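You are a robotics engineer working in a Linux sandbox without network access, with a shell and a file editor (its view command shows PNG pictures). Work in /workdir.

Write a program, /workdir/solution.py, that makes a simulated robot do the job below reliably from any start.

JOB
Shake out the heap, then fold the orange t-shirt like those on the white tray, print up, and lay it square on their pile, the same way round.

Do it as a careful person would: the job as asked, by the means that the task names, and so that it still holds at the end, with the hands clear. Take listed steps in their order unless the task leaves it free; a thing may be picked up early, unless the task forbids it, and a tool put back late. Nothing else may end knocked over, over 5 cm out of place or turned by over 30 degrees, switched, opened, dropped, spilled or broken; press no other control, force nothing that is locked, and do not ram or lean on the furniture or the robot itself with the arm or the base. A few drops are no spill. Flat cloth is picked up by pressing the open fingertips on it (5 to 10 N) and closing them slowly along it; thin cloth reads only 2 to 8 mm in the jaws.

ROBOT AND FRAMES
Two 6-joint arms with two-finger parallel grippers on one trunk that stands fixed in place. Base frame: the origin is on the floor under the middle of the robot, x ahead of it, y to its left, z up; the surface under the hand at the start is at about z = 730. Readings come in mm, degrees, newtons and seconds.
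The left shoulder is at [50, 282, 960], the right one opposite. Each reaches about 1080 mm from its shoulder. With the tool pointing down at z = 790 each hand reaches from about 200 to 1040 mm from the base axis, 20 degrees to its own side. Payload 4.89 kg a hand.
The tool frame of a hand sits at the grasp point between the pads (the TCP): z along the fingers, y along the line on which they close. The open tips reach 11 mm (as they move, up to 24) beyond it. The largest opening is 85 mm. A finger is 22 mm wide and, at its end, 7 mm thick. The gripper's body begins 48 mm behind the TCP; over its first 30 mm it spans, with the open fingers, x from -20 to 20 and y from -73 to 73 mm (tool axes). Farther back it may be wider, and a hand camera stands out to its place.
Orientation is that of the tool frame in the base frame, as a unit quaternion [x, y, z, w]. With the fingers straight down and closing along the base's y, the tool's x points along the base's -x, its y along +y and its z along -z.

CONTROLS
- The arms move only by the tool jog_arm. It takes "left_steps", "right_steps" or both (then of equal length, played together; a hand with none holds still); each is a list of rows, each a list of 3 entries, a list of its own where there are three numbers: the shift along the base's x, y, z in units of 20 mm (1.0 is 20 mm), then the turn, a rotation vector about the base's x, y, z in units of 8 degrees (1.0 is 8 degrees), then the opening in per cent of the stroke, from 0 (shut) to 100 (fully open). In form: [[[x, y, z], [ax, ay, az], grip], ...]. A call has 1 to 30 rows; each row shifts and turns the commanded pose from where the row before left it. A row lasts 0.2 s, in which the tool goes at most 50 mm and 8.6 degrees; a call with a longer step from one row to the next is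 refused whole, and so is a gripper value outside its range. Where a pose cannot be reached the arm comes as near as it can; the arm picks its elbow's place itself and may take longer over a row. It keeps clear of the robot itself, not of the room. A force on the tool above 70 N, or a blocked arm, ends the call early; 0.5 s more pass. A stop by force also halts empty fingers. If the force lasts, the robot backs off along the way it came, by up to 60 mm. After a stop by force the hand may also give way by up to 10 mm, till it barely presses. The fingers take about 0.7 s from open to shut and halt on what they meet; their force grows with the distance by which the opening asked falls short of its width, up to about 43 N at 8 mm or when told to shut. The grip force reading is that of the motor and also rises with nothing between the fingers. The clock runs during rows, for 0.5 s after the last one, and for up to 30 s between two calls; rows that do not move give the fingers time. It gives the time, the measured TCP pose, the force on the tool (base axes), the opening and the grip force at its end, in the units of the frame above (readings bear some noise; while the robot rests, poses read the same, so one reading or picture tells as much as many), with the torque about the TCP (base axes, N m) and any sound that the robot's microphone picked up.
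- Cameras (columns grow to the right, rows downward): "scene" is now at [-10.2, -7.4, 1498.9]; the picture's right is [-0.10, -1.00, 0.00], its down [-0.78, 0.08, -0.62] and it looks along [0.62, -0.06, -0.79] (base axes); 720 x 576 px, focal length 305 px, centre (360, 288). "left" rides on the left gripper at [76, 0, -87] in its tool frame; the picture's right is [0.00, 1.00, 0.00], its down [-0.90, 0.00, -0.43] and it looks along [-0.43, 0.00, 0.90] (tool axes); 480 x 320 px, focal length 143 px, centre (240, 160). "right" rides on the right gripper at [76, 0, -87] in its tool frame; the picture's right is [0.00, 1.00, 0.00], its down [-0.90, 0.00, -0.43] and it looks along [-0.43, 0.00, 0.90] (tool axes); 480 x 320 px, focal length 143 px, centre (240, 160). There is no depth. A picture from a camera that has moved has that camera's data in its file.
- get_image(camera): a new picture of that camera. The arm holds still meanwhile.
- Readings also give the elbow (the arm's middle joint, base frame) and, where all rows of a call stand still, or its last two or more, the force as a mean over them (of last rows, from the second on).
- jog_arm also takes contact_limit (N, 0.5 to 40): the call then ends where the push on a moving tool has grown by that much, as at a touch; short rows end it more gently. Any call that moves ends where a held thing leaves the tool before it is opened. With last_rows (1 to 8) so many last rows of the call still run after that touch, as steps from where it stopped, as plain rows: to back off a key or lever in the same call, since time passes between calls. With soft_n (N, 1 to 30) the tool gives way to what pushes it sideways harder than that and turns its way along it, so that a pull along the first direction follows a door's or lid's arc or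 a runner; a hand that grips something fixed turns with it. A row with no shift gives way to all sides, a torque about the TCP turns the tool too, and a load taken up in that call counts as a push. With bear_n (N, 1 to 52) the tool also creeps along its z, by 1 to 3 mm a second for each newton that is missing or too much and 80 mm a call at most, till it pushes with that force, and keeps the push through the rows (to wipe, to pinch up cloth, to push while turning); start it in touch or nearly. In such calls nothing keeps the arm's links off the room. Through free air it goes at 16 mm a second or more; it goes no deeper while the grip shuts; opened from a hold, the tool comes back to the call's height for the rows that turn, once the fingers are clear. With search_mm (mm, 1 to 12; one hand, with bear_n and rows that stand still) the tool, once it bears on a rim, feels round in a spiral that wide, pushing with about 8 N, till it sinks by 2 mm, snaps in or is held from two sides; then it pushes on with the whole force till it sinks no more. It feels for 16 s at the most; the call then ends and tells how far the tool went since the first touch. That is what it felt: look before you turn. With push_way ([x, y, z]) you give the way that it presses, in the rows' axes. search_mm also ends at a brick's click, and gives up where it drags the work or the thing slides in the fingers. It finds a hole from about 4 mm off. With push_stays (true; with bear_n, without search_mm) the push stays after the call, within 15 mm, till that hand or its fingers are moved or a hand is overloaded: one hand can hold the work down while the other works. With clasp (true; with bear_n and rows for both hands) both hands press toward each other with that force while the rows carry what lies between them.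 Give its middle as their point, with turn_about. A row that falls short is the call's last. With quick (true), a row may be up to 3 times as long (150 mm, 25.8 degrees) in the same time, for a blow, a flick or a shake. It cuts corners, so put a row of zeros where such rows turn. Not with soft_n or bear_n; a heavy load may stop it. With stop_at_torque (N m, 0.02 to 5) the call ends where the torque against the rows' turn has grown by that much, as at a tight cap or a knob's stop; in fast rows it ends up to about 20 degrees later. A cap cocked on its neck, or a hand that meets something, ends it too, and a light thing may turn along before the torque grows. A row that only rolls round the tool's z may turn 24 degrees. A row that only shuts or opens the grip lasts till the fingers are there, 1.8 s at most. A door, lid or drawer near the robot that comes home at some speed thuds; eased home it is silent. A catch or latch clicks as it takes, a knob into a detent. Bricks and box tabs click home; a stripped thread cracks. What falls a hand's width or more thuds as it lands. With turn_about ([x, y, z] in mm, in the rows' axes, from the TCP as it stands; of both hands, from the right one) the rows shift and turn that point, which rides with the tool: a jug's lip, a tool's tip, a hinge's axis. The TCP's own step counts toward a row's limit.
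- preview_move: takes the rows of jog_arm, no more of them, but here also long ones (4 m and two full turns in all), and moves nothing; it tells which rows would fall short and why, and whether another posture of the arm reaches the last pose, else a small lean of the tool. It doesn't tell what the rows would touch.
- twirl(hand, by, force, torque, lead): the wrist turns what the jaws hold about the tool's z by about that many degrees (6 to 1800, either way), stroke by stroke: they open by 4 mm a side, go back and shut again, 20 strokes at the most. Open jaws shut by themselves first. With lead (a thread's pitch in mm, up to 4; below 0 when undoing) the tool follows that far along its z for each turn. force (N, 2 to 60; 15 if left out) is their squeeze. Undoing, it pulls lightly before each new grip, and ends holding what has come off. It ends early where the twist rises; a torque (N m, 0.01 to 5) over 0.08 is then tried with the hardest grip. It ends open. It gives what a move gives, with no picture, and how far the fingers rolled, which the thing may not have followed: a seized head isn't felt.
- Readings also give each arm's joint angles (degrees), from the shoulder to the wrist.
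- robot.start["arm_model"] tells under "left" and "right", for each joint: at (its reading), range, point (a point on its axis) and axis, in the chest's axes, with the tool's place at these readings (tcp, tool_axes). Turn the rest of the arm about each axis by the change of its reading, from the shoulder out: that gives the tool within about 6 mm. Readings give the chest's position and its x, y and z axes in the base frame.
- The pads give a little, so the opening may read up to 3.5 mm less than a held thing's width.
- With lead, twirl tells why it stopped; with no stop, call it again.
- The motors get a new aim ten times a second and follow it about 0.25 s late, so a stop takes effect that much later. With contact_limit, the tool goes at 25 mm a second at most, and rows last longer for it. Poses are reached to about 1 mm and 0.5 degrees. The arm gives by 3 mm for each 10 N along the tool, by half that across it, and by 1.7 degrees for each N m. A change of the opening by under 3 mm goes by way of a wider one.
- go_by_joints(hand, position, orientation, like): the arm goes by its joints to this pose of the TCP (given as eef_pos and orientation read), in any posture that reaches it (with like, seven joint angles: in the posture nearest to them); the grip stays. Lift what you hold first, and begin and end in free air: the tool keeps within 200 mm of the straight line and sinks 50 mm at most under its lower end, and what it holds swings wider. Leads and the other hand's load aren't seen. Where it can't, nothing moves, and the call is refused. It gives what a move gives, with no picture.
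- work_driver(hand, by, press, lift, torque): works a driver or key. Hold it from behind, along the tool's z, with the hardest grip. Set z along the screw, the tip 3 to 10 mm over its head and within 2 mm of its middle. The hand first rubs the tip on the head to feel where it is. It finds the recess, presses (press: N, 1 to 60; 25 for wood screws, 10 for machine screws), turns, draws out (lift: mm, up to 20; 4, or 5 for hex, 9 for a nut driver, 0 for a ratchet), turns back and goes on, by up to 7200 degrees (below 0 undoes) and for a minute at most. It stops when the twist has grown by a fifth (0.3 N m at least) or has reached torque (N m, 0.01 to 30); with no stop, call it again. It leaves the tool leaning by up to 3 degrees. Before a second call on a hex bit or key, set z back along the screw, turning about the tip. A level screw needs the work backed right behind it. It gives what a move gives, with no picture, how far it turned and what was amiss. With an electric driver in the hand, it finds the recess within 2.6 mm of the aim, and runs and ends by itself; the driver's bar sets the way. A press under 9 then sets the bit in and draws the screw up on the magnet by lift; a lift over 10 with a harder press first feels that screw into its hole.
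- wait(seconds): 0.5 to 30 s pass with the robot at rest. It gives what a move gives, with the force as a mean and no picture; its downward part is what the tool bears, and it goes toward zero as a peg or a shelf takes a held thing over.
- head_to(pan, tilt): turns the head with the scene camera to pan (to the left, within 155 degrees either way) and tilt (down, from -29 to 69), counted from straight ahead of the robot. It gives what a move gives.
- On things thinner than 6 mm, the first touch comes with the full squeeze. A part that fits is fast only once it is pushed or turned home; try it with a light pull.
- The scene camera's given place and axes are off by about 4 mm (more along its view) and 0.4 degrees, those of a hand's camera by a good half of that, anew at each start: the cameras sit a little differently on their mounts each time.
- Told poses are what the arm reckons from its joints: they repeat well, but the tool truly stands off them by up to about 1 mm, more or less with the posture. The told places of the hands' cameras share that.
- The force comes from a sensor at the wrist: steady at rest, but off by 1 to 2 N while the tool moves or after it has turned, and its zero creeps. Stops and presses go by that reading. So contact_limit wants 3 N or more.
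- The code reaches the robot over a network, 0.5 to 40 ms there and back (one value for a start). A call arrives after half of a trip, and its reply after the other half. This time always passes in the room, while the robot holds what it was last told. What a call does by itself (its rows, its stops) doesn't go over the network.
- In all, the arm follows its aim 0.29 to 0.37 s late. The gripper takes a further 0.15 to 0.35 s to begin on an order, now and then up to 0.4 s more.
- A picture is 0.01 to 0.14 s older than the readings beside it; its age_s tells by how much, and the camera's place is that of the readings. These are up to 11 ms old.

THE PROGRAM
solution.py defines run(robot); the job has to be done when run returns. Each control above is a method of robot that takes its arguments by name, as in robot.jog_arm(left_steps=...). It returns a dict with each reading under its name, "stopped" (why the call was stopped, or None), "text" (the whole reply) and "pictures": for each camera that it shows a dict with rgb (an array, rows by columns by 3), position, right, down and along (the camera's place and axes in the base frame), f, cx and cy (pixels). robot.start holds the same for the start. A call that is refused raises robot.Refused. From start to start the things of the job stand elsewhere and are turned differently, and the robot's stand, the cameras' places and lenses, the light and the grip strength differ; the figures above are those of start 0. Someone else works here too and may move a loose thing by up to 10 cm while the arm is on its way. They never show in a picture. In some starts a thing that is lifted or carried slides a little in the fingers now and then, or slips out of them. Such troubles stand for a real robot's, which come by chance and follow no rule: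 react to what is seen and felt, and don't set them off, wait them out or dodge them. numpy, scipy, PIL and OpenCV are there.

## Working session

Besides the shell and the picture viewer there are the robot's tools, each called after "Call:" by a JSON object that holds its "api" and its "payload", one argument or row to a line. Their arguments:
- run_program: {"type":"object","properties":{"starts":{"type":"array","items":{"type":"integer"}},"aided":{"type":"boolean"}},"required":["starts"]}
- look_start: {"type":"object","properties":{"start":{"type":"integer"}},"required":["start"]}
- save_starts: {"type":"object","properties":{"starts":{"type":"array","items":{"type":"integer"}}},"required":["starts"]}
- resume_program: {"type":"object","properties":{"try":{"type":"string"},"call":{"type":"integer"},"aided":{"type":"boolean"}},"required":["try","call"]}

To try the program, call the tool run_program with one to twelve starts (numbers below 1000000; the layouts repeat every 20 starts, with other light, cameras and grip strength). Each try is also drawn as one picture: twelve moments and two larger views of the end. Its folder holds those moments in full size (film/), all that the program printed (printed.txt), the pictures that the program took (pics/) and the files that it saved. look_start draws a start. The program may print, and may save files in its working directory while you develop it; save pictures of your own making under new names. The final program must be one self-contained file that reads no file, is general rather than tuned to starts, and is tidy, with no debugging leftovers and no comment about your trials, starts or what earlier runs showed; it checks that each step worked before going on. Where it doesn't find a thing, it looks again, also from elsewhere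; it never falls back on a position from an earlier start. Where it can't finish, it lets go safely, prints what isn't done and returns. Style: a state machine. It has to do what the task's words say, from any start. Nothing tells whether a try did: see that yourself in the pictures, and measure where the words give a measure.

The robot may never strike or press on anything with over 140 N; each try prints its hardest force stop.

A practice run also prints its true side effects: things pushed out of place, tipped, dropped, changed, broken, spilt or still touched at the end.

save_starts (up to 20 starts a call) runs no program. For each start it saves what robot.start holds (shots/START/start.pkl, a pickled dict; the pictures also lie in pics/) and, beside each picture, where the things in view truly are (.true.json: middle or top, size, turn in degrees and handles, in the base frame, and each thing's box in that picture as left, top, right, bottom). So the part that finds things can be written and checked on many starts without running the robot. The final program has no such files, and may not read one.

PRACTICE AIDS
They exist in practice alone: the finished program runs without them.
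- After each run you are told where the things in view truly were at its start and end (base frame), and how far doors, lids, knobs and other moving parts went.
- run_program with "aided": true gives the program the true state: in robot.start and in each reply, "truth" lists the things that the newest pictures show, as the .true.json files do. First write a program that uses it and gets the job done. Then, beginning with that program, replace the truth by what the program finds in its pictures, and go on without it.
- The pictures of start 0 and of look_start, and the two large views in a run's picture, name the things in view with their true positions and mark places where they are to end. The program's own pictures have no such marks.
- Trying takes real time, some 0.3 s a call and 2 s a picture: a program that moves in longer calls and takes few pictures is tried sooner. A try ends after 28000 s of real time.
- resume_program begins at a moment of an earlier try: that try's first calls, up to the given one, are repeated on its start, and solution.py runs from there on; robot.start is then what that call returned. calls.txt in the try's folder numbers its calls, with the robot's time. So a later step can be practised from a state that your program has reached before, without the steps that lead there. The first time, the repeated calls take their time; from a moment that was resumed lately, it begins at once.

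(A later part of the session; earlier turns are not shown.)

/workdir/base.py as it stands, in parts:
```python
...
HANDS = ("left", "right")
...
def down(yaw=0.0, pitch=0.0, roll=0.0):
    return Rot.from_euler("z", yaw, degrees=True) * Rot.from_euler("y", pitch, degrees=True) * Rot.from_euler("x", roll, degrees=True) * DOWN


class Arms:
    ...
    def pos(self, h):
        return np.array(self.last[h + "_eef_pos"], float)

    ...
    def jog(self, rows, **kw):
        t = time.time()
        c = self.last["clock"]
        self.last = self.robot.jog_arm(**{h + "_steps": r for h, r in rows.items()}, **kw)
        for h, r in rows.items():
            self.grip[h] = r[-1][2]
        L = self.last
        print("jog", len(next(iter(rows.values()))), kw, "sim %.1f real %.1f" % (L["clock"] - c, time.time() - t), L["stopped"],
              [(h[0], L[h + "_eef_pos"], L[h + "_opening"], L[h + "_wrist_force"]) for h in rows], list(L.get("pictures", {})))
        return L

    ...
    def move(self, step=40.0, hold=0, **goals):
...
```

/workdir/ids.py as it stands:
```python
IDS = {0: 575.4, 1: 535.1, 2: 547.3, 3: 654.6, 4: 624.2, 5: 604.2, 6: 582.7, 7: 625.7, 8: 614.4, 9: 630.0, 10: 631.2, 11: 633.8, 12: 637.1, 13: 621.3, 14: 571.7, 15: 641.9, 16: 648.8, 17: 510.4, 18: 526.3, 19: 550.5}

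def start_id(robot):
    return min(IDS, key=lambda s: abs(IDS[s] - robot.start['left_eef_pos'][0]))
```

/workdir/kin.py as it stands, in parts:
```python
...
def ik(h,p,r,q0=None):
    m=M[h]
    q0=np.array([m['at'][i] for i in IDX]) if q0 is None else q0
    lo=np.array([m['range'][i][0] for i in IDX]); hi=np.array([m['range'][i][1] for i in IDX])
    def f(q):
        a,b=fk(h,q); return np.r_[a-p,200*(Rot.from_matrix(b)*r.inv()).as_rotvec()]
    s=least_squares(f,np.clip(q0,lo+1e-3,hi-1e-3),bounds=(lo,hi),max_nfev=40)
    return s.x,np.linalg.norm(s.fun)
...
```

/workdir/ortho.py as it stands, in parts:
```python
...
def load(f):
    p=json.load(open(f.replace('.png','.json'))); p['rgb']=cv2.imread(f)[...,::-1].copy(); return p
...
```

Call:
{"api": "run_program", "payload": {
  "starts": [0,4,1,5],
  "aided": true
}}

```text
start 0: the program crashed; ended at 11 s after 5 calls; force stops 0; side effects: club shirt is still touched; picture: runs/004_start0/film.png
truly, at the start (base frame, mm): orange club t-shirt middle [556.0, 0.0, 765.0], its own corners (two of the hem, then the upper outer ends) [[637.0, -5.0, 732.0], [561.0, -23.0, 731.0], [539.0, 98.0, 731.0], [617.0, -73.0, 733.0]], the middle of its top edge [465.0, 53.0, 731.0], 17% lying open; folded orange t-shirt middle [419.0, -359.0, 786.0], turned -120.0 degrees; folded orange t-shirt middle [418.0, -362.0, 765.0], turned -118.0 degrees; folded orange t-shirt middle [426.0, -360.0, 744.0], turned -121.0 degrees; white shirt tray middle [422.0, -364.0, 735.0], turned -120.0 degrees; gray shirt tote middle [783.0, -435.0, 772.0], turned 97.0 degrees
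truly, at the end (base frame, mm): orange club t-shirt middle [529.0, 50.0, 1200.0], its own corners (two of the hem, then the upper outer ends) [[562.0, 86.0, 1111.0], [562.0, 23.0, 1186.0], [466.0, 80.0, 1092.0], [605.0, 54.0, 1043.0]], the middle of its top edge [427.0, 27.0, 1112.0], 12% lying open; folded orange t-shirt middle [419.0, -359.0, 786.0], turned -120.0 degrees; folded orange t-shirt middle [418.0, -362.0, 765.0], turned -118.0 degrees; folded orange t-shirt middle [426.0, -360.0, 744.0], turned -121.0 degrees; white shirt tray middle [422.0, -364.0, 735.0], turned -120.0 degrees
T0 23:17:37
jog 8 {} sim 3.0 real 2.4 None [('l', [556.1, 0.5, 900.4], 85.2, [-0.2, -0.4, 0.1]), ('r', [449.6, -400.4, 1099.7], 85.2, [0.3, 0.8, -0.5])] []
jog 2 {} sim 1.9 real 23.3 None [('l', [555.8, -0.3, 830.4], 85.2, [-0.2, 0.0, 0.9])] []
jog 1 {} sim 2.8 real 68.6 None [('l', [555.8, -0.4, 830.5], 6.0, [0.0, -0.1, 0.4])] []
jog 11 {} sim 3.0 real 56.1 None [('l', [520.2, 50.2, 1339.7], 6.0, [-0.3, 0.1, -0.6])] []
Traceback (most recent call last):
  File "solution.py", line 118, in run
    t = look(A)
  File "solution.py", line 90, in look
    print("LOOK", cam, r["clock"], time.strftime("%X"), t)
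                       ~^^^^^^^^^
KeyError: 'clock'

start 4: the program crashed; ended at 11 s after 5 calls; force stops 0; side effects: club shirt is still touched; picture: runs/004_start4/film.png
truly, at the start (base frame, mm): orange club t-shirt middle [574.0, 20.0, 765.0], its own corners (two of the hem, then the upper outer ends) [[493.0, 25.0, 732.0], [569.0, 43.0, 731.0], [591.0, -78.0, 731.0], [513.0, 93.0, 733.0]], the middle of its top edge [665.0, -33.0, 731.0], 17% lying open; folded orange t-shirt middle [421.0, -310.0, 786.0], turned -71.0 degrees; folded orange t-shirt middle [427.0, -314.0, 765.0], turned -70.0 degrees; folded orange t-shirt middle [431.0, -304.0, 744.0], turned -73.0 degrees; white shirt tray middle [426.0, -311.0, 735.0], turned -71.0 degrees; gray shirt tote middle [820.0, -487.0, 772.0], turned 91.0 degrees
truly, at the end (base frame, mm): orange club t-shirt middle [510.0, 53.0, 1200.0], its own corners (two of the hem, then the upper outer ends) [[473.0, 13.0, 1108.0], [477.0, 80.0, 1188.0], [578.0, 23.0, 1093.0], [428.0, 59.0, 1045.0]], the middle of its top edge [600.0, 89.0, 1106.0], 13% lying open; folded orange t-shirt middle [421.0, -310.0, 786.0], turned -71.0 degrees; folded orange t-shirt middle [427.0, -314.0, 765.0], turned -70.0 degrees; folded orange t-shirt middle [431.0, -304.0, 744.0], turned -73.0 degrees; white shirt tray middle [426.0, -311.0, 735.0], turned -71.0 degrees
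T0 23:17:37
jog 8 {} sim 3.1 real 3.0 None [('l', [574.1, 20.4, 899.8], 85.2, [0.6, 0.1, -0.4]), ('r', [449.8, -399.9, 1100.0], 85.2, [0.0, -0.4, 0.1])] []
jog 2 {} sim 1.9 real 35.1 None [('l', [574.2, 19.5, 830.4], 85.2, [-0.2, 0.0, -0.1])] []
jog 1 {} sim 3.1 real 73.0 None [('l', [574.2, 19.4, 830.4], 6.8, [0.3, 0.5, 0.4])] []
jog 11 {} sim 2.8 real 43.8 None [('l', [519.7, 50.4, 1339.6], 6.8, [0.0, -0.3, -1.3])] []
Traceback (most recent call last):
  File "solution.py", line 118, in run
    t = look(A)
  File "solution.py", line 90, in look
    print("LOOK", cam, r["clock"], time.strftime("%X"), t)
                       ~^^^^^^^^^
KeyError: 'clock'

start 1: the program crashed; ended at 9 s after 5 calls; force stops 0; side effects: club shirt is still touched; picture: runs/004_start1/film.png
truly, at the start (base frame, mm): orange club t-shirt middle [556.0, 0.0, 765.0], its own corners (two of the hem, then the upper outer ends) [[637.0, -5.0, 732.0], [561.0, -23.0, 731.0], [539.0, 98.0, 731.0], [617.0, -73.0, 733.0]], the middle of its top edge [465.0, 53.0, 731.0], 17% lying open; gray shirt tote middle [794.0, -455.0, 772.0], turned 70.0 degrees; folded orange t-shirt middle [359.0, -380.0, 786.0], turned -89.0 degrees; folded orange t-shirt middle [365.0, -385.0, 765.0], turned -88.0 degrees; folded orange t-shirt middle [367.0, -381.0, 744.0], turned -91.0 degrees
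truly, at the end (base frame, mm): orange club t-shirt middle [527.0, 50.0, 1209.0], its own corners (two of the hem, then the upper outer ends) [[560.0, 90.0, 1117.0], [552.0, 27.0, 1195.0], [453.0, 68.0, 1111.0], [606.0, 44.0, 1042.0]], the middle of its top edge [423.0, 48.0, 1127.0], 12% lying open; folded orange t-shirt middle [359.0, -380.0, 786.0], turned -89.0 degrees; folded orange t-shirt middle [365.0, -385.0, 765.0], turned -88.0 degrees; folded orange t-shirt middle [367.0, -381.0, 744.0], turned -91.0 degrees; white shirt tray middle [364.0, -383.0, 735.0], turned -90.0 degrees
T0 23:17:35
jog 7 {} sim 2.2 real 1.6 None [('l', [556.0, 0.1, 899.4], 85.1, [-0.3, 0.2, 0.6]), ('r', [450.0, -399.7, 1100.0], 85.1, [-0.2, 0.5, -0.3])] []
jog 3 {} sim 1.3 real 7.7 None [('l', [556.2, 0.0, 815.9], 85.1, [-0.1, -0.2, 0.5])] []
jog 1 {} sim 2.8 real 84.5 None [('l', [556.0, 0.1, 815.9], 9.2, [0.1, 0.4, 0.7])] []
jog 11 {} sim 2.9 real 56.9 None [('l', [519.4, 49.5, 1339.2], 9.2, [-0.2, 0.2, -0.5])] []
Traceback (most recent call last):
  File "solution.py", line 118, in run
    t = look(A)
  File "solution.py", line 90, in look
    print("LOOK", cam, r["clock"], time.strftime("%X"), t)
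                       ~^^^^^^^^^
KeyError: 'clock'

start 5: the program crashed; ended at 10 s after 5 calls; force stops 0; side effects: club shirt is still touched; picture: runs/004_start5/film.png
truly, at the start (base frame, mm): orange club t-shirt middle [574.0, 20.0, 765.0], its own corners (two of the hem, then the upper outer ends) [[493.0, 25.0, 732.0], [569.0, 43.0, 731.0], [591.0, -78.0, 731.0], [513.0, 93.0, 733.0]], the middle of its top edge [665.0, -33.0, 731.0], 17% lying open; folded orange t-shirt middle [376.0, -357.0, 786.0], turned -100.0 degrees; folded orange t-shirt middle [377.0, -371.0, 765.0], turned -99.0 degrees; folded orange t-shirt middle [384.0, -367.0, 744.0], turned -102.0 degrees; white shirt tray middle [380.0, -361.0, 735.0], turned -100.0 degrees
truly, at the end (base frame, mm): orange club t-shirt middle [513.0, 49.0, 1211.0], its own corners (two of the hem, then the upper outer ends) [[482.0, 11.0, 1117.0], [482.0, 71.0, 1196.0], [590.0, 24.0, 1116.0], [432.0, 51.0, 1043.0]], the middle of its top edge [616.0, 56.0, 1129.0], 12% lying open; folded orange t-shirt middle [376.0, -357.0, 786.0], turned -100.0 degrees; folded orange t-shirt middle [377.0, -371.0, 765.0], turned -99.0 degrees; folded orange t-shirt middle [384.0, -367.0, 744.0], turned -102.0 degrees; white shirt tray middle [380.0, -361.0, 735.0], turned -100.0 degrees
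T0 23:17:37
jog 9 {} sim 2.5 real 2.3 None [('l', [573.5, 18.7, 899.6], 85.2, [0.2, 0.7, 0.4]), ('r', [449.4, -400.7, 1099.7], 85.2, [-0.4, 0.3, -0.1])] []
jog 3 {} sim 1.3 real 16.2 None [('l', [574.2, 21.0, 815.4], 85.2, [0.5, 0.6, 0.7])] []
jog 1 {} sim 3.3 real 111.8 None [('l', [574.1, 20.7, 815.8], 8.4, [0.0, 0.4, 1.1])] []
jog 11 {} sim 2.8 real 43.6 None [('l', [520.0, 50.6, 1340.0], 8.4, [0.3, 0.2, -0.8])] []
Traceback (most recent call last):
  File "solution.py", line 118, in run
    t = look(A)
  File "solution.py", line 90, in look
    print("LOOK", cam, r["clock"], time.strftime("%X"), t)
                       ~^^^^^^^^^
KeyError: 'clock'
```

```bash
cd /workdir; for r in runs/00[4-7]*; do echo $r; cut -c1-420 $r/printed.txt | sed -e "s/'name.*'own_corners'//"; done
```

```text
runs/004_start0
T0 23:17:37
jog 8 {} sim 3.0 real 2.4 None [('l', [556.1, 0.5, 900.4], 85.2, [-0.2, -0.4, 0.1]), ('r', [449.6, -400.4, 1099.7], 85.2, [0.3, 0.8, -0.5])] []
jog 2 {} sim 1.9 real 23.3 None [('l', [555.8, -0.3, 830.4], 85.2, [-0.2, 0.0, 0.9])] []
jog 1 {} sim 2.8 real 68.6 None [('l', [555.8, -0.4, 830.5], 6.0, [0.0, -0.1, 0.4])] []
jog 11 {} sim 3.0 real 56.1 None [('l', [520.2, 50.2, 1339.7], 6.0, [-0.3, 0.1, -0.6])] []
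Traceback (most recent call last):
  File "solution.py", line 118, in run
    t = look(A)
  File "solution.py", line 90, in look
    print("LOOK", cam, r["clock"], time.strftime("%X"), t)
                       ~^^^^^^^^^
KeyError: 'clock'
runs/004_start1
T0 23:17:35
jog 7 {} sim 2.2 real 1.6 None [('l', [556.0, 0.1, 899.4], 85.1, [-0.3, 0.2, 0.6]), ('r', [450.0, -399.7, 1100.0], 85.1, [-0.2, 0.5, -0.3])] []
jog 3 {} sim 1.3 real 7.7 None [('l', [556.2, 0.0, 815.9], 85.1, [-0.1, -0.2, 0.5])] []
jog 1 {} sim 2.8 real 84.5 None [('l', [556.0, 0.1, 815.9], 9.2, [0.1, 0.4, 0.7])] []
jog 11 {} sim 2.9 real 56.9 None [('l', [519.4, 49.5, 1339.2], 9.2, [-0.2, 0.2, -0.5])] []
Traceback (most recent call last):
  File "solution.py", line 118, in run
    t = look(A)
  File "solution.py", line 90, in look
    print("LOOK", cam, r["clock"], time.strftime("%X"), t)
                       ~^^^^^^^^^
KeyError: 'clock'
runs/004_start4
T0 23:17:37
jog 8 {} sim 3.1 real 3.0 None [('l', [574.1, 20.4, 899.8], 85.2, [0.6, 0.1, -0.4]), ('r', [449.8, -399.9, 1100.0], 85.2, [0.0, -0.4, 0.1])] []
jog 2 {} sim 1.9 real 35.1 None [('l', [574.2, 19.5, 830.4], 85.2, [-0.2, 0.0, -0.1])] []
jog 1 {} sim 3.1 real 73.0 None [('l', [574.2, 19.4, 830.4], 6.8, [0.3, 0.5, 0.4])] []
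jog 11 {} sim 2.8 real 43.8 None [('l', [519.7, 50.4, 1339.6], 6.8, [0.0, -0.3, -1.3])] []
Traceback (most recent call last):
  File "solution.py", line 118, in run
    t = look(A)
  File "solution.py", line 90, in look
    print("LOOK", cam, r["clock"], time.strftime("%X"), t)
                       ~^^^^^^^^^
KeyError: 'clock'
runs/004_start5
T0 23:17:37
jog 9 {} sim 2.5 real 2.3 None [('l', [573.5, 18.7, 899.6], 85.2, [0.2, 0.7, 0.4]), ('r', [449.4, -400.7, 1099.7], 85.2, [-0.4, 0.3, -0.1])] []
jog 3 {} sim 1.3 real 16.2 None [('l', [574.2, 21.0, 815.4], 85.2, [0.5, 0.6, 0.7])] []
jog 1 {} sim 3.3 real 111.8 None [('l', [574.1, 20.7, 815.8], 8.4, [0.0, 0.4, 1.1])] []
jog 11 {} sim 2.8 real 43.6 None [('l', [520.0, 50.6, 1340.0], 8.4, [0.3, 0.2, -0.8])] []
Traceback (most recent call last):
  File "solution.py", line 118, in run
    t = look(A)
  File "solution.py", line 90, in look
    print("LOOK", cam, r["clock"], time.strftime("%X"), t)
                       ~^^^^^^^^^
KeyError: 'clock'
```

```bash
cd /workdir; cat > mock0.py <<'E'
"""Kinematic dry run: catches crashes, too long rows and unreachable poses."""
import sys,pickle,json,runpy,numpy as np
from scipy.spatial.transform import Rotation as Rot
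import kin
class Refused(Exception): pass
class Mock:
    Refused=Refused
    def __init__(s,start,check=True):
        s.start=pickle.load(open(f'/workdir/shots/{start}/start.pkl','rb'))
        s.start['truth']=json.load(open(f'/workdir/shots/{start}/pics/000_scene.true.json'))['things']
        s.st={k:v for k,v in s.start.items() if k not in('pictures','arm_model')}
        s.q={h:np.array(s.start[h+'_joint angles'])[kin.IDX] for h in('left','right')}
        s.check=check
    def jog_arm(s,left_steps=None,right_steps=None,quick=False,**kw):
        n=0
        if left_steps and right_steps: assert len(left_steps)==len(right_steps)
        for h,rows in(('left',left_steps),('right',right_steps)):
            if not rows: continue
            json.dumps(rows)
            assert 1<=len(rows)<=30; n=len(rows)
            p=np.array(s.st[h+'_eef_pos']); r=Rot.from_quat(s.st[h+'_orientation'])
            for k,(d,a,g) in enumerate(rows):
                m=3 if quick else 1
                assert np.linalg.norm(d)*20<=50*m+1e-6,('long',d); assert np.linalg.norm(a)*8<=8.6*m+1e-6,('turn',a); assert 0<=g<=100
                p=p+np.array(d)*20; r=Rot.from_rotvec(np.array(a)*8,degrees=True)*r
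                if s.check and (k%3==2 or k==n-1):
                    s.q[h],e=kin.ik(h,p,r,s.q[h])
                    if e>2: print('   !!! UNREACHABLE',h,p.round(0),round(e,1),s.q[h].round(0))
            s.st[h+'_eef_pos']=p.round(1).tolist(); s.st[h+'_orientation']=r.as_quat().tolist(); s.st[h+'_opening']=max(3.0,g*0.85)
        s.st['clock']+=n*0.2+0.7
        return dict(s.st,pictures={})
    def wait(s,seconds): s.st['clock']+=seconds; return dict(s.st)
    def head_to(s,pan,tilt): return dict(s.st)
    def preview_move(s,**kw): return {'text':''}
    def get_image(s,camera): return {'pictures':{camera:s.start['pictures'][camera]},'truth':s.start['truth'],'text':'','stopped':None}
if __name__=='__main__':
    for st in sys.argv[1:]:
        m=Mock(int(st)); runpy.run_path('/workdir/solution.py')['run'](m); print('END',st,m.st['clock'])
E
cat > exp.py <<'E'


def truth(r):
    for x in r.get("truth") or []:
        if "club" in x["name"]:
            return x


def look(A, *cams):
    out = None
    for cam in cams or ("scene",):
        t = truth(A.robot.get_image(camera=cam))
        out = out or t
        print("LOOK", cam, time.strftime("%X"), t and (t["own_corners"], t["neck"], t["lies_open"], t["top_z"]))
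    return out


def pinch(A, h, xy, yaw, mode):
    r = down(yaw)
    if mode == 0:
        A.move(**{h: ([*xy, 800], r, 100)}, step=48)
        A.move(**{h: ([*xy, 748], r, 100)})
        A.jog({h: [[[0, 0, 0], [0, 0, 0], g] for g in (100, 100, 85, 70, 55, 40, 25, 10, 0)]}, bear_n=7)
    else:
        z = {1: 753, 2: 757, 3: 751}[mode]
        A.move(**{h: ([*xy, 800], r, 50)}, step=48)
        A.move(**{h: ([*xy, z], r, 50)}, step=20)
        A.jog({h: [[[0, 0, 0], [0, 0, 0], g] for g in ((35, 20, 10, 0) if mode == 3 else (0,))]})


def shake(A, hands, kind):
    if kind == 0:
        return
    seq = {1: [(0, 0, -100), (0, 0, 100), (0, 0, -100), (0, 0, 100), (0, 0, 0)],
           2: [(-70, 0, 0), (70, 0, 0), (-70, 0, 0), (70, 0, 0), (0, 0, 0)]}[kind]
    A.jog({h: [[[v / 20 for v in d], [0, 0, 0], 0] for d in seq] for h in hands}, quick=True)


def lowest(t):
    K = np.array(t["own_corners"])
    k = int(np.argmin(K[:, 2]))
    return k, K[k]


def inside(t, k, by=20):
    K = np.array(t["own_corners"])
    d = np.array(t["centre"][:2]) - K[k, :2]
    return K[k, :2] + by * d / np.linalg.norm(d)


def run(robot):
    A = Arms(robot)
    s = start_id(robot)
    mode, kind = s % 4, (s // 4) % 3
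    print("T0", time.strftime("%X"), mode, kind)
    t = truth(robot.start)
    c = t["centre"]
    A.move(left=([c[0], c[1], 830], down(), 70), right=([450, -300, 1100], down()), step=48)
    A.move(left=(None, None, 0))
    A.move(left=([520, 50, 1250], down()), step=48)
    shake(A, ["left"], kind)
    t = look(A, "scene", "right")
    k, p = lowest(t)
    L = A.pos("left")[2] - p[2]
    A.move(left=([520, 50, 730 + L], down()), step=48)
    A.move(left=([520, 300, max(730 + L - 180, 850)], down()), right=([480, -50, 950], down()), step=48)
    t = look(A, "scene", "right")
    pinch(A, "right", inside(t, k), 0, mode)
    look(A, "right")
    A.move(left=([500, 400, 1100], None, 100), right=([520, 0, 1100], None), step=48)
    A.move(right=([540, 100, 1450], down(0, -50)), step=48)
    shake(A, ["right"], kind)
    t = look(A, "scene", "right", "left")
    k, p = lowest(t)
    L = A.pos("right")[2] - p[2]
    if L > 900 or A.last["right_opening"] < 1 and p[2] < 740 and t["top_z"] < 1000:
        return
    A.move(right=([540, 150, 730 + L], None), step=48)
    A.move(right=([540, -150, 730 + L - 200], down()), left=([500, 250, 950], down()), step=48)
    t = look(A, "scene", "left")
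    pinch(A, "left", inside(t, k), 0, mode)
    look(A, "left")
    A.move(left=([520, 50 + L / 2 - 40, 1280], None), right=([520, 50 - L / 2 + 40, 1280], down()), step=48)
    shake(A, HANDS, kind)
    look(A, "scene", "left", "right")
    print("T1", time.strftime("%X"))
E
sed -i 's/, list(L.get("pictures", {})))/)/' base.py
cat base.py ids.py exp.py > solution.py; python3 mock0.py 0 5 10 | cut -c1-200 | grep -v LOOK | tail -30
```

```text
jog 8 {} sim 2.3 real 0.0 None [('r', [540.0, -150.0, 1249.0], 3.0, [0.0, 0.0, 0.0]), ('l', [500.0, 250.0, 950.0], 85.0, [0.0, 0.0, 0.0])]
jog 6 {} sim 1.9 real 0.0 None [('l', [573.2, 23.5, 800.0], 42.5, [0.0, 0.0, 0.0])]
jog 3 {} sim 1.3 real 0.0 None [('l', [573.2, 23.5, 753.0], 42.5, [0.0, 0.0, 0.0])]
jog 1 {} sim 0.9 real 0.0 None [('l', [573.2, 23.5, 753.0], 3.0, [0.0, 0.0, 0.0])]
jog 14 {} sim 3.5 real 0.1 None [('l', [520.0, 369.5, 1280.0], 3.0, [0.0, 0.0, 0.0]), ('r', [520.0, -269.5, 1280.0], 3.0, [0.0, 0.0, 0.0])]
jog 5 {'quick': True} sim 1.7 real 0.0 None [('l', [520.0, 369.5, 1280.0], 3.0, [0.0, 0.0, 0.0]), ('r', [520.0, -269.5, 1280.0], 3.0, [0.0, 0.0, 0.0])]
T1 23:22:31
END 5 33.300000000000004
T0 23:22:31 2 2
jog 6 {} sim 1.9 real 0.0 None [('l', [574.0, 20.0, 830.0], 59.5, [0.0, 0.0, 0.0]), ('r', [450.0, -300.0, 1100.0], 85.0, [0.0, 0.0, 0.0])]
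jog 1 {} sim 0.9 real 0.0 None [('l', [574.0, 20.0, 830.0], 3.0, [0.0, 0.0, 0.0])]
jog 9 {} sim 2.5 real 0.0 None [('l', [520.0, 50.0, 1250.0], 3.0, [0.0, 0.0, 0.0])]
jog 5 {'quick': True} sim 1.7 real 0.0 None [('l', [520.0, 50.0, 1250.0], 3.0, [0.0, 0.0, 0.0])]
jog 1 {} sim 0.9 real 0.0 None [('l', [520.0, 50.0, 1249.0], 3.0, [0.0, 0.0, 0.0])]
jog 7 {} sim 2.1 real 0.0 None [('l', [520.0, 300.0, 1069.0], 3.0, [0.0, 0.0, 0.0]), ('r', [480.0, -50.0, 950.0], 85.0, [0.0, 0.0, 0.0])]
jog 4 {} sim 1.5 real 0.0 None [('r', [573.2, 23.5, 800.0], 42.5, [0.0, 0.0, 0.0])]
jog 3 {} sim 1.3 real 0.0 None [('r', [573.2, 23.5, 757.0], 42.5, [0.0, 0.0, 0.0])]
jog 1 {} sim 0.9 real 0.0 None [('r', [573.2, 23.5, 757.0], 3.0, [0.0, 0.0, 0.0])]
jog 8 {} sim 2.3 real 0.0 None [('l', [500.0, 400.0, 1100.0], 85.0, [0.0, 0.0, 0.0]), ('r', [520.0, 0.0, 1100.0], 3.0, [0.0, 0.0, 0.0])]
jog 8 {} sim 2.3 real 0.0 None [('r', [540.0, 100.0, 1450.0], 3.0, [0.0, 0.0, 0.0])]
jog 5 {'quick': True} sim 1.7 real 0.0 None [('r', [540.0, 100.0, 1450.0], 3.0, [0.0, 0.0, 0.0])]
jog 2 {} sim 1.1 real 0.0 None [('r', [540.0, 150.0, 1449.0], 3.0, [0.0, 0.0, 0.0])]
jog 8 {} sim 2.3 real 0.0 None [('r', [540.0, -150.0, 1249.0], 3.0, [0.0, 0.0, 0.0]), ('l', [500.0, 250.0, 950.0], 85.0, [0.0, 0.0, 0.0])]
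jog 6 {} sim 1.9 real 0.0 None [('l', [573.2, 23.5, 800.0], 42.5, [0.0, 0.0, 0.0])]
jog 3 {} sim 1.3 real 0.0 None [('l', [573.2, 23.5, 757.0], 42.5, [0.0, 0.0, 0.0])]
jog 1 {} sim 0.9 real 0.0 None [('l', [573.2, 23.5, 757.0], 3.0, [0.0, 0.0, 0.0])]
jog 14 {} sim 3.5 real 0.1 None [('l', [520.0, 369.5, 1280.0], 3.0, [0.0, 0.0, 0.0]), ('r', [520.0, -269.5, 1280.0], 3.0, [0.0, 0.0, 0.0])]
jog 5 {'quick': True} sim 1.7 real 0.0 None [('l', [520.0, 369.5, 1280.0], 3.0, [0.0, 0.0, 0.0]), ('r', [520.0, -269.5, 1280.0], 3.0, [0.0, 0.0, 0.0])]
T1 23:22:31
END 10 32.7
```

```bash
cd /workdir; python3 - <<'E'
s=open('exp.py').read()
s=s.replace('''    A.move(left=([c[0], c[1], 830], down(), 70), right=([450, -300, 1100], down()), step=48)
''','''    A.move(left=([c[0], c[1], 920], down(), 70), right=([450, -300, 1100], down()), step=48)
    A.move(left=([c[0], c[1], 830], down(), 70), step=48)
''')
s=s.replace('''    print("T1"''','''    yl, yr = A.pos("left")[1] + 130, A.pos("right")[1] + 130
    A.move(left=([680, yl, 1120], None), right=([680, yr, 1120], None), step=48)
    A.move(left=([330, yl, 770], None), right=([330, yr, 770], None), step=48)
    A.move(left=([330, yl, 780], None, 60), right=([330, yr, 780], None, 60), step=48)
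    A.move(left=([500, 400, 1150], None, 100), right=([500, -200, 1150], None, 100), step=48)
    look(A, "scene", "left", "right")
    print("T1"''')
open('exp.py','w').write(s)
E
cat base.py ids.py exp.py > solution.py; python3 mock0.py 0 5 10 | cut -c1-200 | grep -E "UNRE|END|Err"
```

```text
END 0 40.1
END 5 42.4
END 10 41.8
```

Call:
{"api": "run_program", "payload": {
  "starts": [0,1,2,3,4,5,6,7,8,9,10,11],
  "aided": true
}}

```text
start 0: the program ran to its end; ended at 52 s after 38 calls; force stops 0; side effects: none; picture: runs/005_start0/film.png
truly, at the start (base frame, mm): orange club t-shirt middle [556.0, 0.0, 765.0], its own corners (two of the hem, then the upper outer ends) [[637.0, -5.0, 732.0], [561.0, -23.0, 731.0], [539.0, 98.0, 731.0], [617.0, -73.0, 733.0]], the middle of its top edge [465.0, 53.0, 731.0], 17% lying open; folded orange t-shirt middle [419.0, -359.0, 786.0], turned -120.0 degrees; folded orange t-shirt middle [418.0, -362.0, 765.0], turned -118.0 degrees; folded orange t-shirt middle [426.0, -360.0, 744.0], turned -121.0 degrees; white shirt tray middle [422.0, -364.0, 735.0], turned -120.0 degrees; gray shirt tote middle [783.0, -435.0, 772.0], turned 97.0 degrees
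truly, at the end (base frame, mm): orange club t-shirt middle [383.0, 172.0, 739.0], its own corners (two of the hem, then the upper outer ends) [[495.0, 216.0, 740.0], [343.0, 363.0, 737.0], [577.0, 303.0, 736.0], [345.0, -11.0, 756.0]], the middle of its top edge [498.0, 35.0, 734.0], 53% lying open; folded orange t-shirt middle [419.0, -359.0, 786.0], turned -120.0 degrees; folded orange t-shirt middle [418.0, -362.0, 765.0], turned -118.0 degrees; folded orange t-shirt middle [426.0, -360.0, 744.0], turned -121.0 degrees
 real 31.7 None [('r', [540.7, -150.6, 1011.9], 6.8, [0.5, 0.5, -0.6]), ('l', [501.3, 250.4, 949.8], 85.2, [0.2, -0.7, 0.7])]
LOOK scene 23:30:51 ([[519.0, -110.0, 732.0], [596.0, 105.0, 731.0], [489.0, 125.0, 738.0], [559.0, -151.0, 997.0]], [511.0, -135.0, 765.0], 0.22, 1021.0)
LOOK left 23:30:52 ([[519.0, -110.0, 732.0], [596.0, 105.0, 731.0], [489.0, 125.0, 738.0], [559.0, -151.0, 997.0]], [511.0, -135.0, 765.0], 0.22, 1021.0)
jog 5 {} sim 2.4 real 34.0 None [('l', [587.6, 87.8, 801.0], 85.2, [-0.2, -0.2, -0.1])]
jog 2 {} sim 1.9 real 26.7 None [('l', [587.4, 85.6, 747.3], 85.2, [-0.1, 0.3, 1.4])]
jog 9 {'bear_n': 7} sim 4.6 real 80.3 None [('l', [588.1, 85.7, 758.7], 6.8, [1.1, -1.6, 6.9])]
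LOOK left 23:33:15 ([[533.0, -103.0, 732.0], [599.0, 85.0, 735.0], [489.0, 135.0, 742.0], [559.0, -151.0, 997.0]], [516.0, -130.0, 764.0], 0.19, 1021.0)
jog 12 {} sim 3.0 real 49.9 None [('l', [518.4, 250.3, 1275.4], 6.8, [-0.6, -5.6, -0.5]), ('r', [519.8, -149.7, 1279.7], 6.8, [1.1, 6.1, -1.4])]
LOOK scene 23:34:06 ([[549.0, 89.0, 1094.0], [529.0, 250.0, 1251.0], [448.0, 174.0, 960.0], [539.0, -150.0, 1265.0]], [439.0, -87.0, 1053.0], 0.25, 1289.0)
LOOK left 23:34:07 ([[548.0, 89.0, 1094.0], [530.0, 250.0, 1251.0], [440.0, 173.0, 962.0], [539.0, -150.0, 1265.0]], [439.0, -88.0, 1052.0], 0.25, 1289.0)
LOOK right 23:34:08 ([[546.0, 90.0, 1093.0], [530.0, 250.0, 1251.0], [438.0, 171.0, 965.0], [539.0, -150.0, 1265.0]], [442.0, -91.0, 1049.0], 0.24, 1289.0)
jog 6 {} sim 1.8 real 24.8 None [('l', [679.2, 379.8, 1121.4], 6.8, [-0.2, -5.5, 0.3]), ('r', [679.8, -19.3, 1121.4], 6.8, [0.7, 5.7, 0.0])]
jog 11 {} sim 2.9 real 38.8 None [('l', [331.0, 379.8, 770.0], 6.8, [0.2, -5.4, 0.9]), ('r', [331.0, -19.1, 770.6], 6.8, [0.7, 5.7, 0.2])]
jog 1 {} sim 1.5 real 16.1 None [('l', [329.9, 382.0, 779.7], 51.2, [-0.4, -0.2, 0.1]), ('r', [329.4, -21.9, 778.8], 50.8, [0.3, 0.3, -0.6])]
jog 10 {} sim 2.7 real 16.2 None [('l', [500.3, 399.7, 1150.4], 85.2, [-0.2, -0.2, -0.6]), ('r', [500.3, -200.7, 1149.5], 84.8, [0.7, 0.3, -0.4])]
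LOOK scene 23:35:45 ([[495.0, 216.0, 740.0], [343.0, 363.0, 737.0], [577.0, 303.0, 736.0], [345.0, -11.0, 756.0]], [498.0, 35.0, 734.0], 0.53, 779.0)
LOOK left 23:35:46 ([[495.0, 216.0, 740.0], [343.0, 363.0, 737.0], [577.0, 303.0, 736.0], [345.0, -11.0, 756.0]], [498.0, 35.0, 734.0], 0.53, 779.0)
LOOK right 23:35:46 ([[495.0, 216.0, 740.0], [343.0, 363.0, 737.0], [577.0, 303.0, 736.0], [345.0, -11.0, 756.0]], [498.0, 35.0, 734.0], 0.53, 779.0)
T1 23:35:46

start 1: the program ran to its end; ended at 47 s after 38 calls; force stops 0; side effects: none; picture: runs/005_start1/film.png
truly, at the start (base frame, mm): orange club t-shirt middle [556.0, 0.0, 765.0], its own corners (two of the hem, then the upper outer ends) [[637.0, -5.0, 732.0], [561.0, -23.0, 731.0], [539.0, 98.0, 731.0], [617.0, -73.0, 733.0]], the middle of its top edge [465.0, 53.0, 731.0], 17% lying open; gray shirt tote middle [794.0, -455.0, 772.0], turned 70.0 degrees; folded orange t-shirt middle [359.0, -380.0, 786.0], turned -89.0 degrees; folded orange t-shirt middle [365.0, -385.0, 765.0], turned -88.0 degrees; folded orange t-shirt middle [367.0, -381.0, 744.0], turned -91.0 degrees
truly, at the end (base frame, mm): orange club t-shirt middle [423.0, 153.0, 738.0], its own corners (two of the hem, then the upper outer ends) [[556.0, 191.0, 743.0], [323.0, 424.0, 732.0], [601.0, 273.0, 731.0], [343.0, -45.0, 757.0]], the middle of its top edge [522.0, 8.0, 734.0], 56% lying open; folded orange t-shirt middle [359.0, -380.0, 786.0], turned -89.0 degrees; folded orange t-shirt middle [365.0, -385.0, 765.0], turned -88.0 degrees
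 2.3 real 41.5 None [('r', [540.4, -150.0, 1037.7], 5.2, [-0.3, -0.1, -0.5]), ('l', [500.1, 249.7, 950.0], 85.1, [-0.2, 0.1, 0.5])]
LOOK scene 23:30:38 ([[541.0, -108.0, 732.0], [591.0, 187.0, 733.0], [517.0, 133.0, 739.0], [554.0, -152.0, 1014.0]], [486.0, -118.0, 781.0], 0.25, 1030.0)
LOOK left 23:30:40 ([[541.0, -108.0, 732.0], [591.0, 187.0, 733.0], [517.0, 133.0, 739.0], [554.0, -152.0, 1013.0]], [486.0, -118.0, 781.0], 0.25, 1030.0)
jog 4 {} sim 2.1 real 40.3 None [('l', [585.9, 168.5, 799.7], 42.5, [0.0, -0.1, 0.5])]
jog 3 {} sim 1.3 real 24.3 None [('l', [585.8, 167.2, 754.5], 42.5, [0.4, 0.6, 3.5])]
jog 1 {} sim 5.6 real 150.4 None [('l', [586.3, 166.6, 756.4], 4.8, [0.6, -1.4, 7.1])]
LOOK left 23:34:16 ([[542.0, -108.0, 731.0], [587.0, 168.0, 732.0], [515.0, 135.0, 738.0], [554.0, -152.0, 1013.0]], [487.0, -118.0, 780.0], 0.24, 1030.0)
jog 12 {} sim 3.1 real 55.7 None [('l', [519.4, 264.2, 1275.4], 4.4, [-0.3, -0.6, 0.3]), ('r', [520.3, -162.8, 1279.9], 5.2, [-0.2, 0.3, -0.3])]
LOOK scene 23:35:13 ([[547.0, 63.0, 1028.0], [521.0, 265.0, 1251.0], [461.0, 138.0, 911.0], [534.0, -165.0, 1256.0]], [484.0, -118.0, 1023.0], 0.21, 1272.0)
LOOK left 23:35:14 ([[547.0, 63.0, 1028.0], [521.0, 265.0, 1251.0], [461.0, 138.0, 911.0], [534.0, -165.0, 1256.0]], [484.0, -118.0, 1023.0], 0.22, 1272.0)
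LOOK right 23:35:14 ([[547.0, 63.0, 1028.0], [521.0, 265.0, 1251.0], [461.0, 138.0, 911.0], [534.0, -165.0, 1256.0]], [484.0, -118.0, 1023.0], 0.22, 1272.0)
jog 6 {} sim 1.9 real 25.5 None [('l', [680.6, 394.7, 1121.0], 4.4, [-0.4, -0.4, 0.4]), ('r', [679.6, -32.9, 1119.8], 5.2, [0.2, 0.4, -1.0])]
jog 11 {} sim 2.9 real 28.8 None [('l', [331.6, 394.2, 772.3], 4.4, [0.0, -0.2, 0.1]), ('r', [329.7, -33.5, 770.1], 5.2, [-0.2, 0.2, 0.1])]
jog 1 {} sim 1.5 real 8.2 None [('l', [329.9, 394.5, 779.8], 51.1, [-0.2, 0.2, -0.1]), ('r', [330.2, -32.6, 779.6], 51.1, [0.2, 0.3, -0.2])]
jog 10 {} sim 2.8 real 5.4 None [('l', [500.2, 400.4, 1150.2], 85.1, [-0.3, 0.0, -0.1]), ('r', [499.9, -199.9, 1149.5], 85.1, [-0.3, 0.4, -0.5])]
LOOK scene 23:36:23 ([[556.0, 191.0, 743.0], [323.0, 424.0, 732.0], [601.0, 273.0, 731.0], [343.0, -45.0, 757.0]], [522.0, 8.0, 734.0], 0.56, 771.0)
LOOK left 23:36:23 ([[556.0, 191.0, 743.0], [323.0, 424.0, 732.0], [601.0, 273.0, 731.0], [343.0, -45.0, 757.0]], [522.0, 8.0, 734.0], 0.56, 771.0)
LOOK right 23:36:24 ([[556.0, 191.0, 743.0], [323.0, 424.0, 732.0], [601.0, 273.0, 731.0], [343.0, -45.0, 757.0]], [522.0, 8.0, 734.0], 0.56, 771.0)
T1 23:36:24

start 2: the program ran to its end; ended at 51 s after 38 calls; force stops 0; side effects: none; picture: runs/005_start2/film.png
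truly, at the start (base frame, mm): orange club t-shirt middle [656.0, 0.0, 765.0], its own corners (two of the hem, then the upper outer ends) [[737.0, -5.0, 732.0], [661.0, -23.0, 731.0], [639.0, 98.0, 731.0], [717.0, -73.0, 733.0]], the middle of its top edge [565.0, 53.0, 731.0], 17% lying open; folded orange t-shirt middle [517.0, -320.0, 786.0], turned -114.0 degrees; folded orange t-shirt middle [516.0, -327.0, 765.0], turned -112.0 degrees; folded orange t-shirt middle [524.0, -322.0, 744.0], turned -115.0 degrees; white shirt tray middle [520.0, -325.0, 735.0], turned -114.0 degrees
truly, at the end (base frame, mm): orange club t-shirt middle [393.0, 215.0, 738.0], its own corners (two of the hem, then the upper outer ends) [[501.0, 254.0, 759.0], [349.0, 417.0, 738.0], [582.0, 332.0, 731.0], [326.0, -36.0, 745.0]], the middle of its top edge [499.0, 75.0, 732.0], 55% lying open; folded orange t-shirt middle [517.0, -320.0, 786.0], turned -114.0 degrees; folded orange t-shirt middle [516.0, -327.0, 765.0], turned -112.0 degrees; folded orange t-shirt middle [524.0, -322.0, 744.0], turned -115.0 degrees; white shirt tray middle [520.0, -325.0, 735.0], turned -114.0 degrees
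 {} sim 3.1 real 30.1 None [('r', [540.5, -149.7, 1074.9], 4.1, [0.1, 0.5, -0.9]), ('l', [499.4, 250.7, 950.1], 84.7, [0.5, 0.2, -0.5])]
LOOK scene 23:30:00 ([[515.0, -62.0, 735.0], [619.0, 111.0, 732.0], [484.0, 78.0, 731.0], [554.0, -151.0, 1044.0]], [530.0, -151.0, 798.0], 0.28, 1067.0)
LOOK left 23:30:01 ([[515.0, -62.0, 735.0], [619.0, 111.0, 732.0], [484.0, 78.0, 731.0], [554.0, -151.0, 1044.0]], [530.0, -151.0, 798.0], 0.28, 1067.0)
jog 6 {} sim 2.0 real 15.9 None [('l', [608.6, 93.4, 799.9], 42.0, [0.2, -0.1, -0.3])]
jog 3 {} sim 2.0 real 18.8 None [('l', [609.1, 93.4, 757.5], 42.3, [0.2, 0.3, 1.3])]
jog 1 {} sim 2.4 real 31.7 None [('l', [609.4, 93.3, 758.5], 5.2, [-0.6, 0.2, 4.3])]
LOOK left 23:31:09 ([[515.0, -62.0, 735.0], [620.0, 95.0, 731.0], [484.0, 78.0, 731.0], [553.0, -151.0, 1045.0]], [530.0, -150.0, 798.0], 0.27, 1067.0)
jog 12 {} sim 3.0 real 35.8 None [('l', [520.0, 282.7, 1278.8], 5.2, [0.4, -2.4, -1.0]), ('r', [520.6, -183.1, 1280.7], 4.3, [0.3, 2.5, -1.0])]
LOOK scene 23:31:47 ([[534.0, 119.0, 1073.0], [532.0, 279.0, 1236.0], [455.0, 192.0, 957.0], [534.0, -184.0, 1250.0]], [476.0, -62.0, 1035.0], 0.22, 1275.0)
LOOK left 23:31:48 ([[536.0, 119.0, 1073.0], [532.0, 279.0, 1235.0], [454.0, 192.0, 957.0], [534.0, -184.0, 1250.0]], [476.0, -61.0, 1035.0], 0.22, 1275.0)
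LOOK right 23:31:48 ([[537.0, 119.0, 1073.0], [532.0, 279.0, 1235.0], [454.0, 191.0, 956.0], [534.0, -184.0, 1250.0]], [477.0, -61.0, 1035.0], 0.22, 1275.0)
jog 6 {} sim 1.9 real 21.4 None [('l', [679.1, 412.6, 1120.4], 5.2, [0.0, -2.6, -0.7]), ('r', [678.7, -52.3, 1119.9], 4.3, [-1.1, 2.0, -1.0])]
jog 11 {} sim 2.9 real 37.9 None [('l', [331.2, 412.5, 769.8], 5.2, [0.9, -2.5, 0.2]), ('r', [331.0, -53.9, 770.7], 4.3, [0.9, 2.5, -0.2])]
jog 1 {} sim 1.6 real 17.9 None [('l', [330.4, 413.4, 780.7], 51.3, [0.4, 0.3, -0.2]), ('r', [329.7, -53.9, 779.2], 51.3, [-0.1, -0.6, -1.0])]
jog 10 {} sim 2.8 real 9.7 None [('l', [500.8, 400.5, 1149.8], 85.3, [0.6, 0.2, -0.4]), ('r', [499.7, -199.8, 1150.1], 85.3, [-0.3, -0.6, -0.1])]
LOOK scene 23:33:16 ([[501.0, 254.0, 759.0], [349.0, 417.0, 738.0], [582.0, 332.0, 731.0], [326.0, -36.0, 745.0]], [499.0, 75.0, 732.0], 0.55, 773.0)
LOOK left 23:33:17 ([[501.0, 254.0, 759.0], [349.0, 417.0, 738.0], [582.0, 332.0, 731.0], [326.0, -36.0, 745.0]], [499.0, 75.0, 732.0], 0.55, 773.0)
LOOK right 23:33:17 ([[501.0, 254.0, 759.0], [349.0, 417.0, 738.0], [582.0, 332.0, 731.0], [326.0, -36.0, 745.0]], [499.0, 75.0, 732.0], 0.55, 773.0)
T1 23:33:17

start 3: the program ran to its end; ended at 51 s after 38 calls; force stops 0; side effects: none; picture: runs/005_start3/film.png
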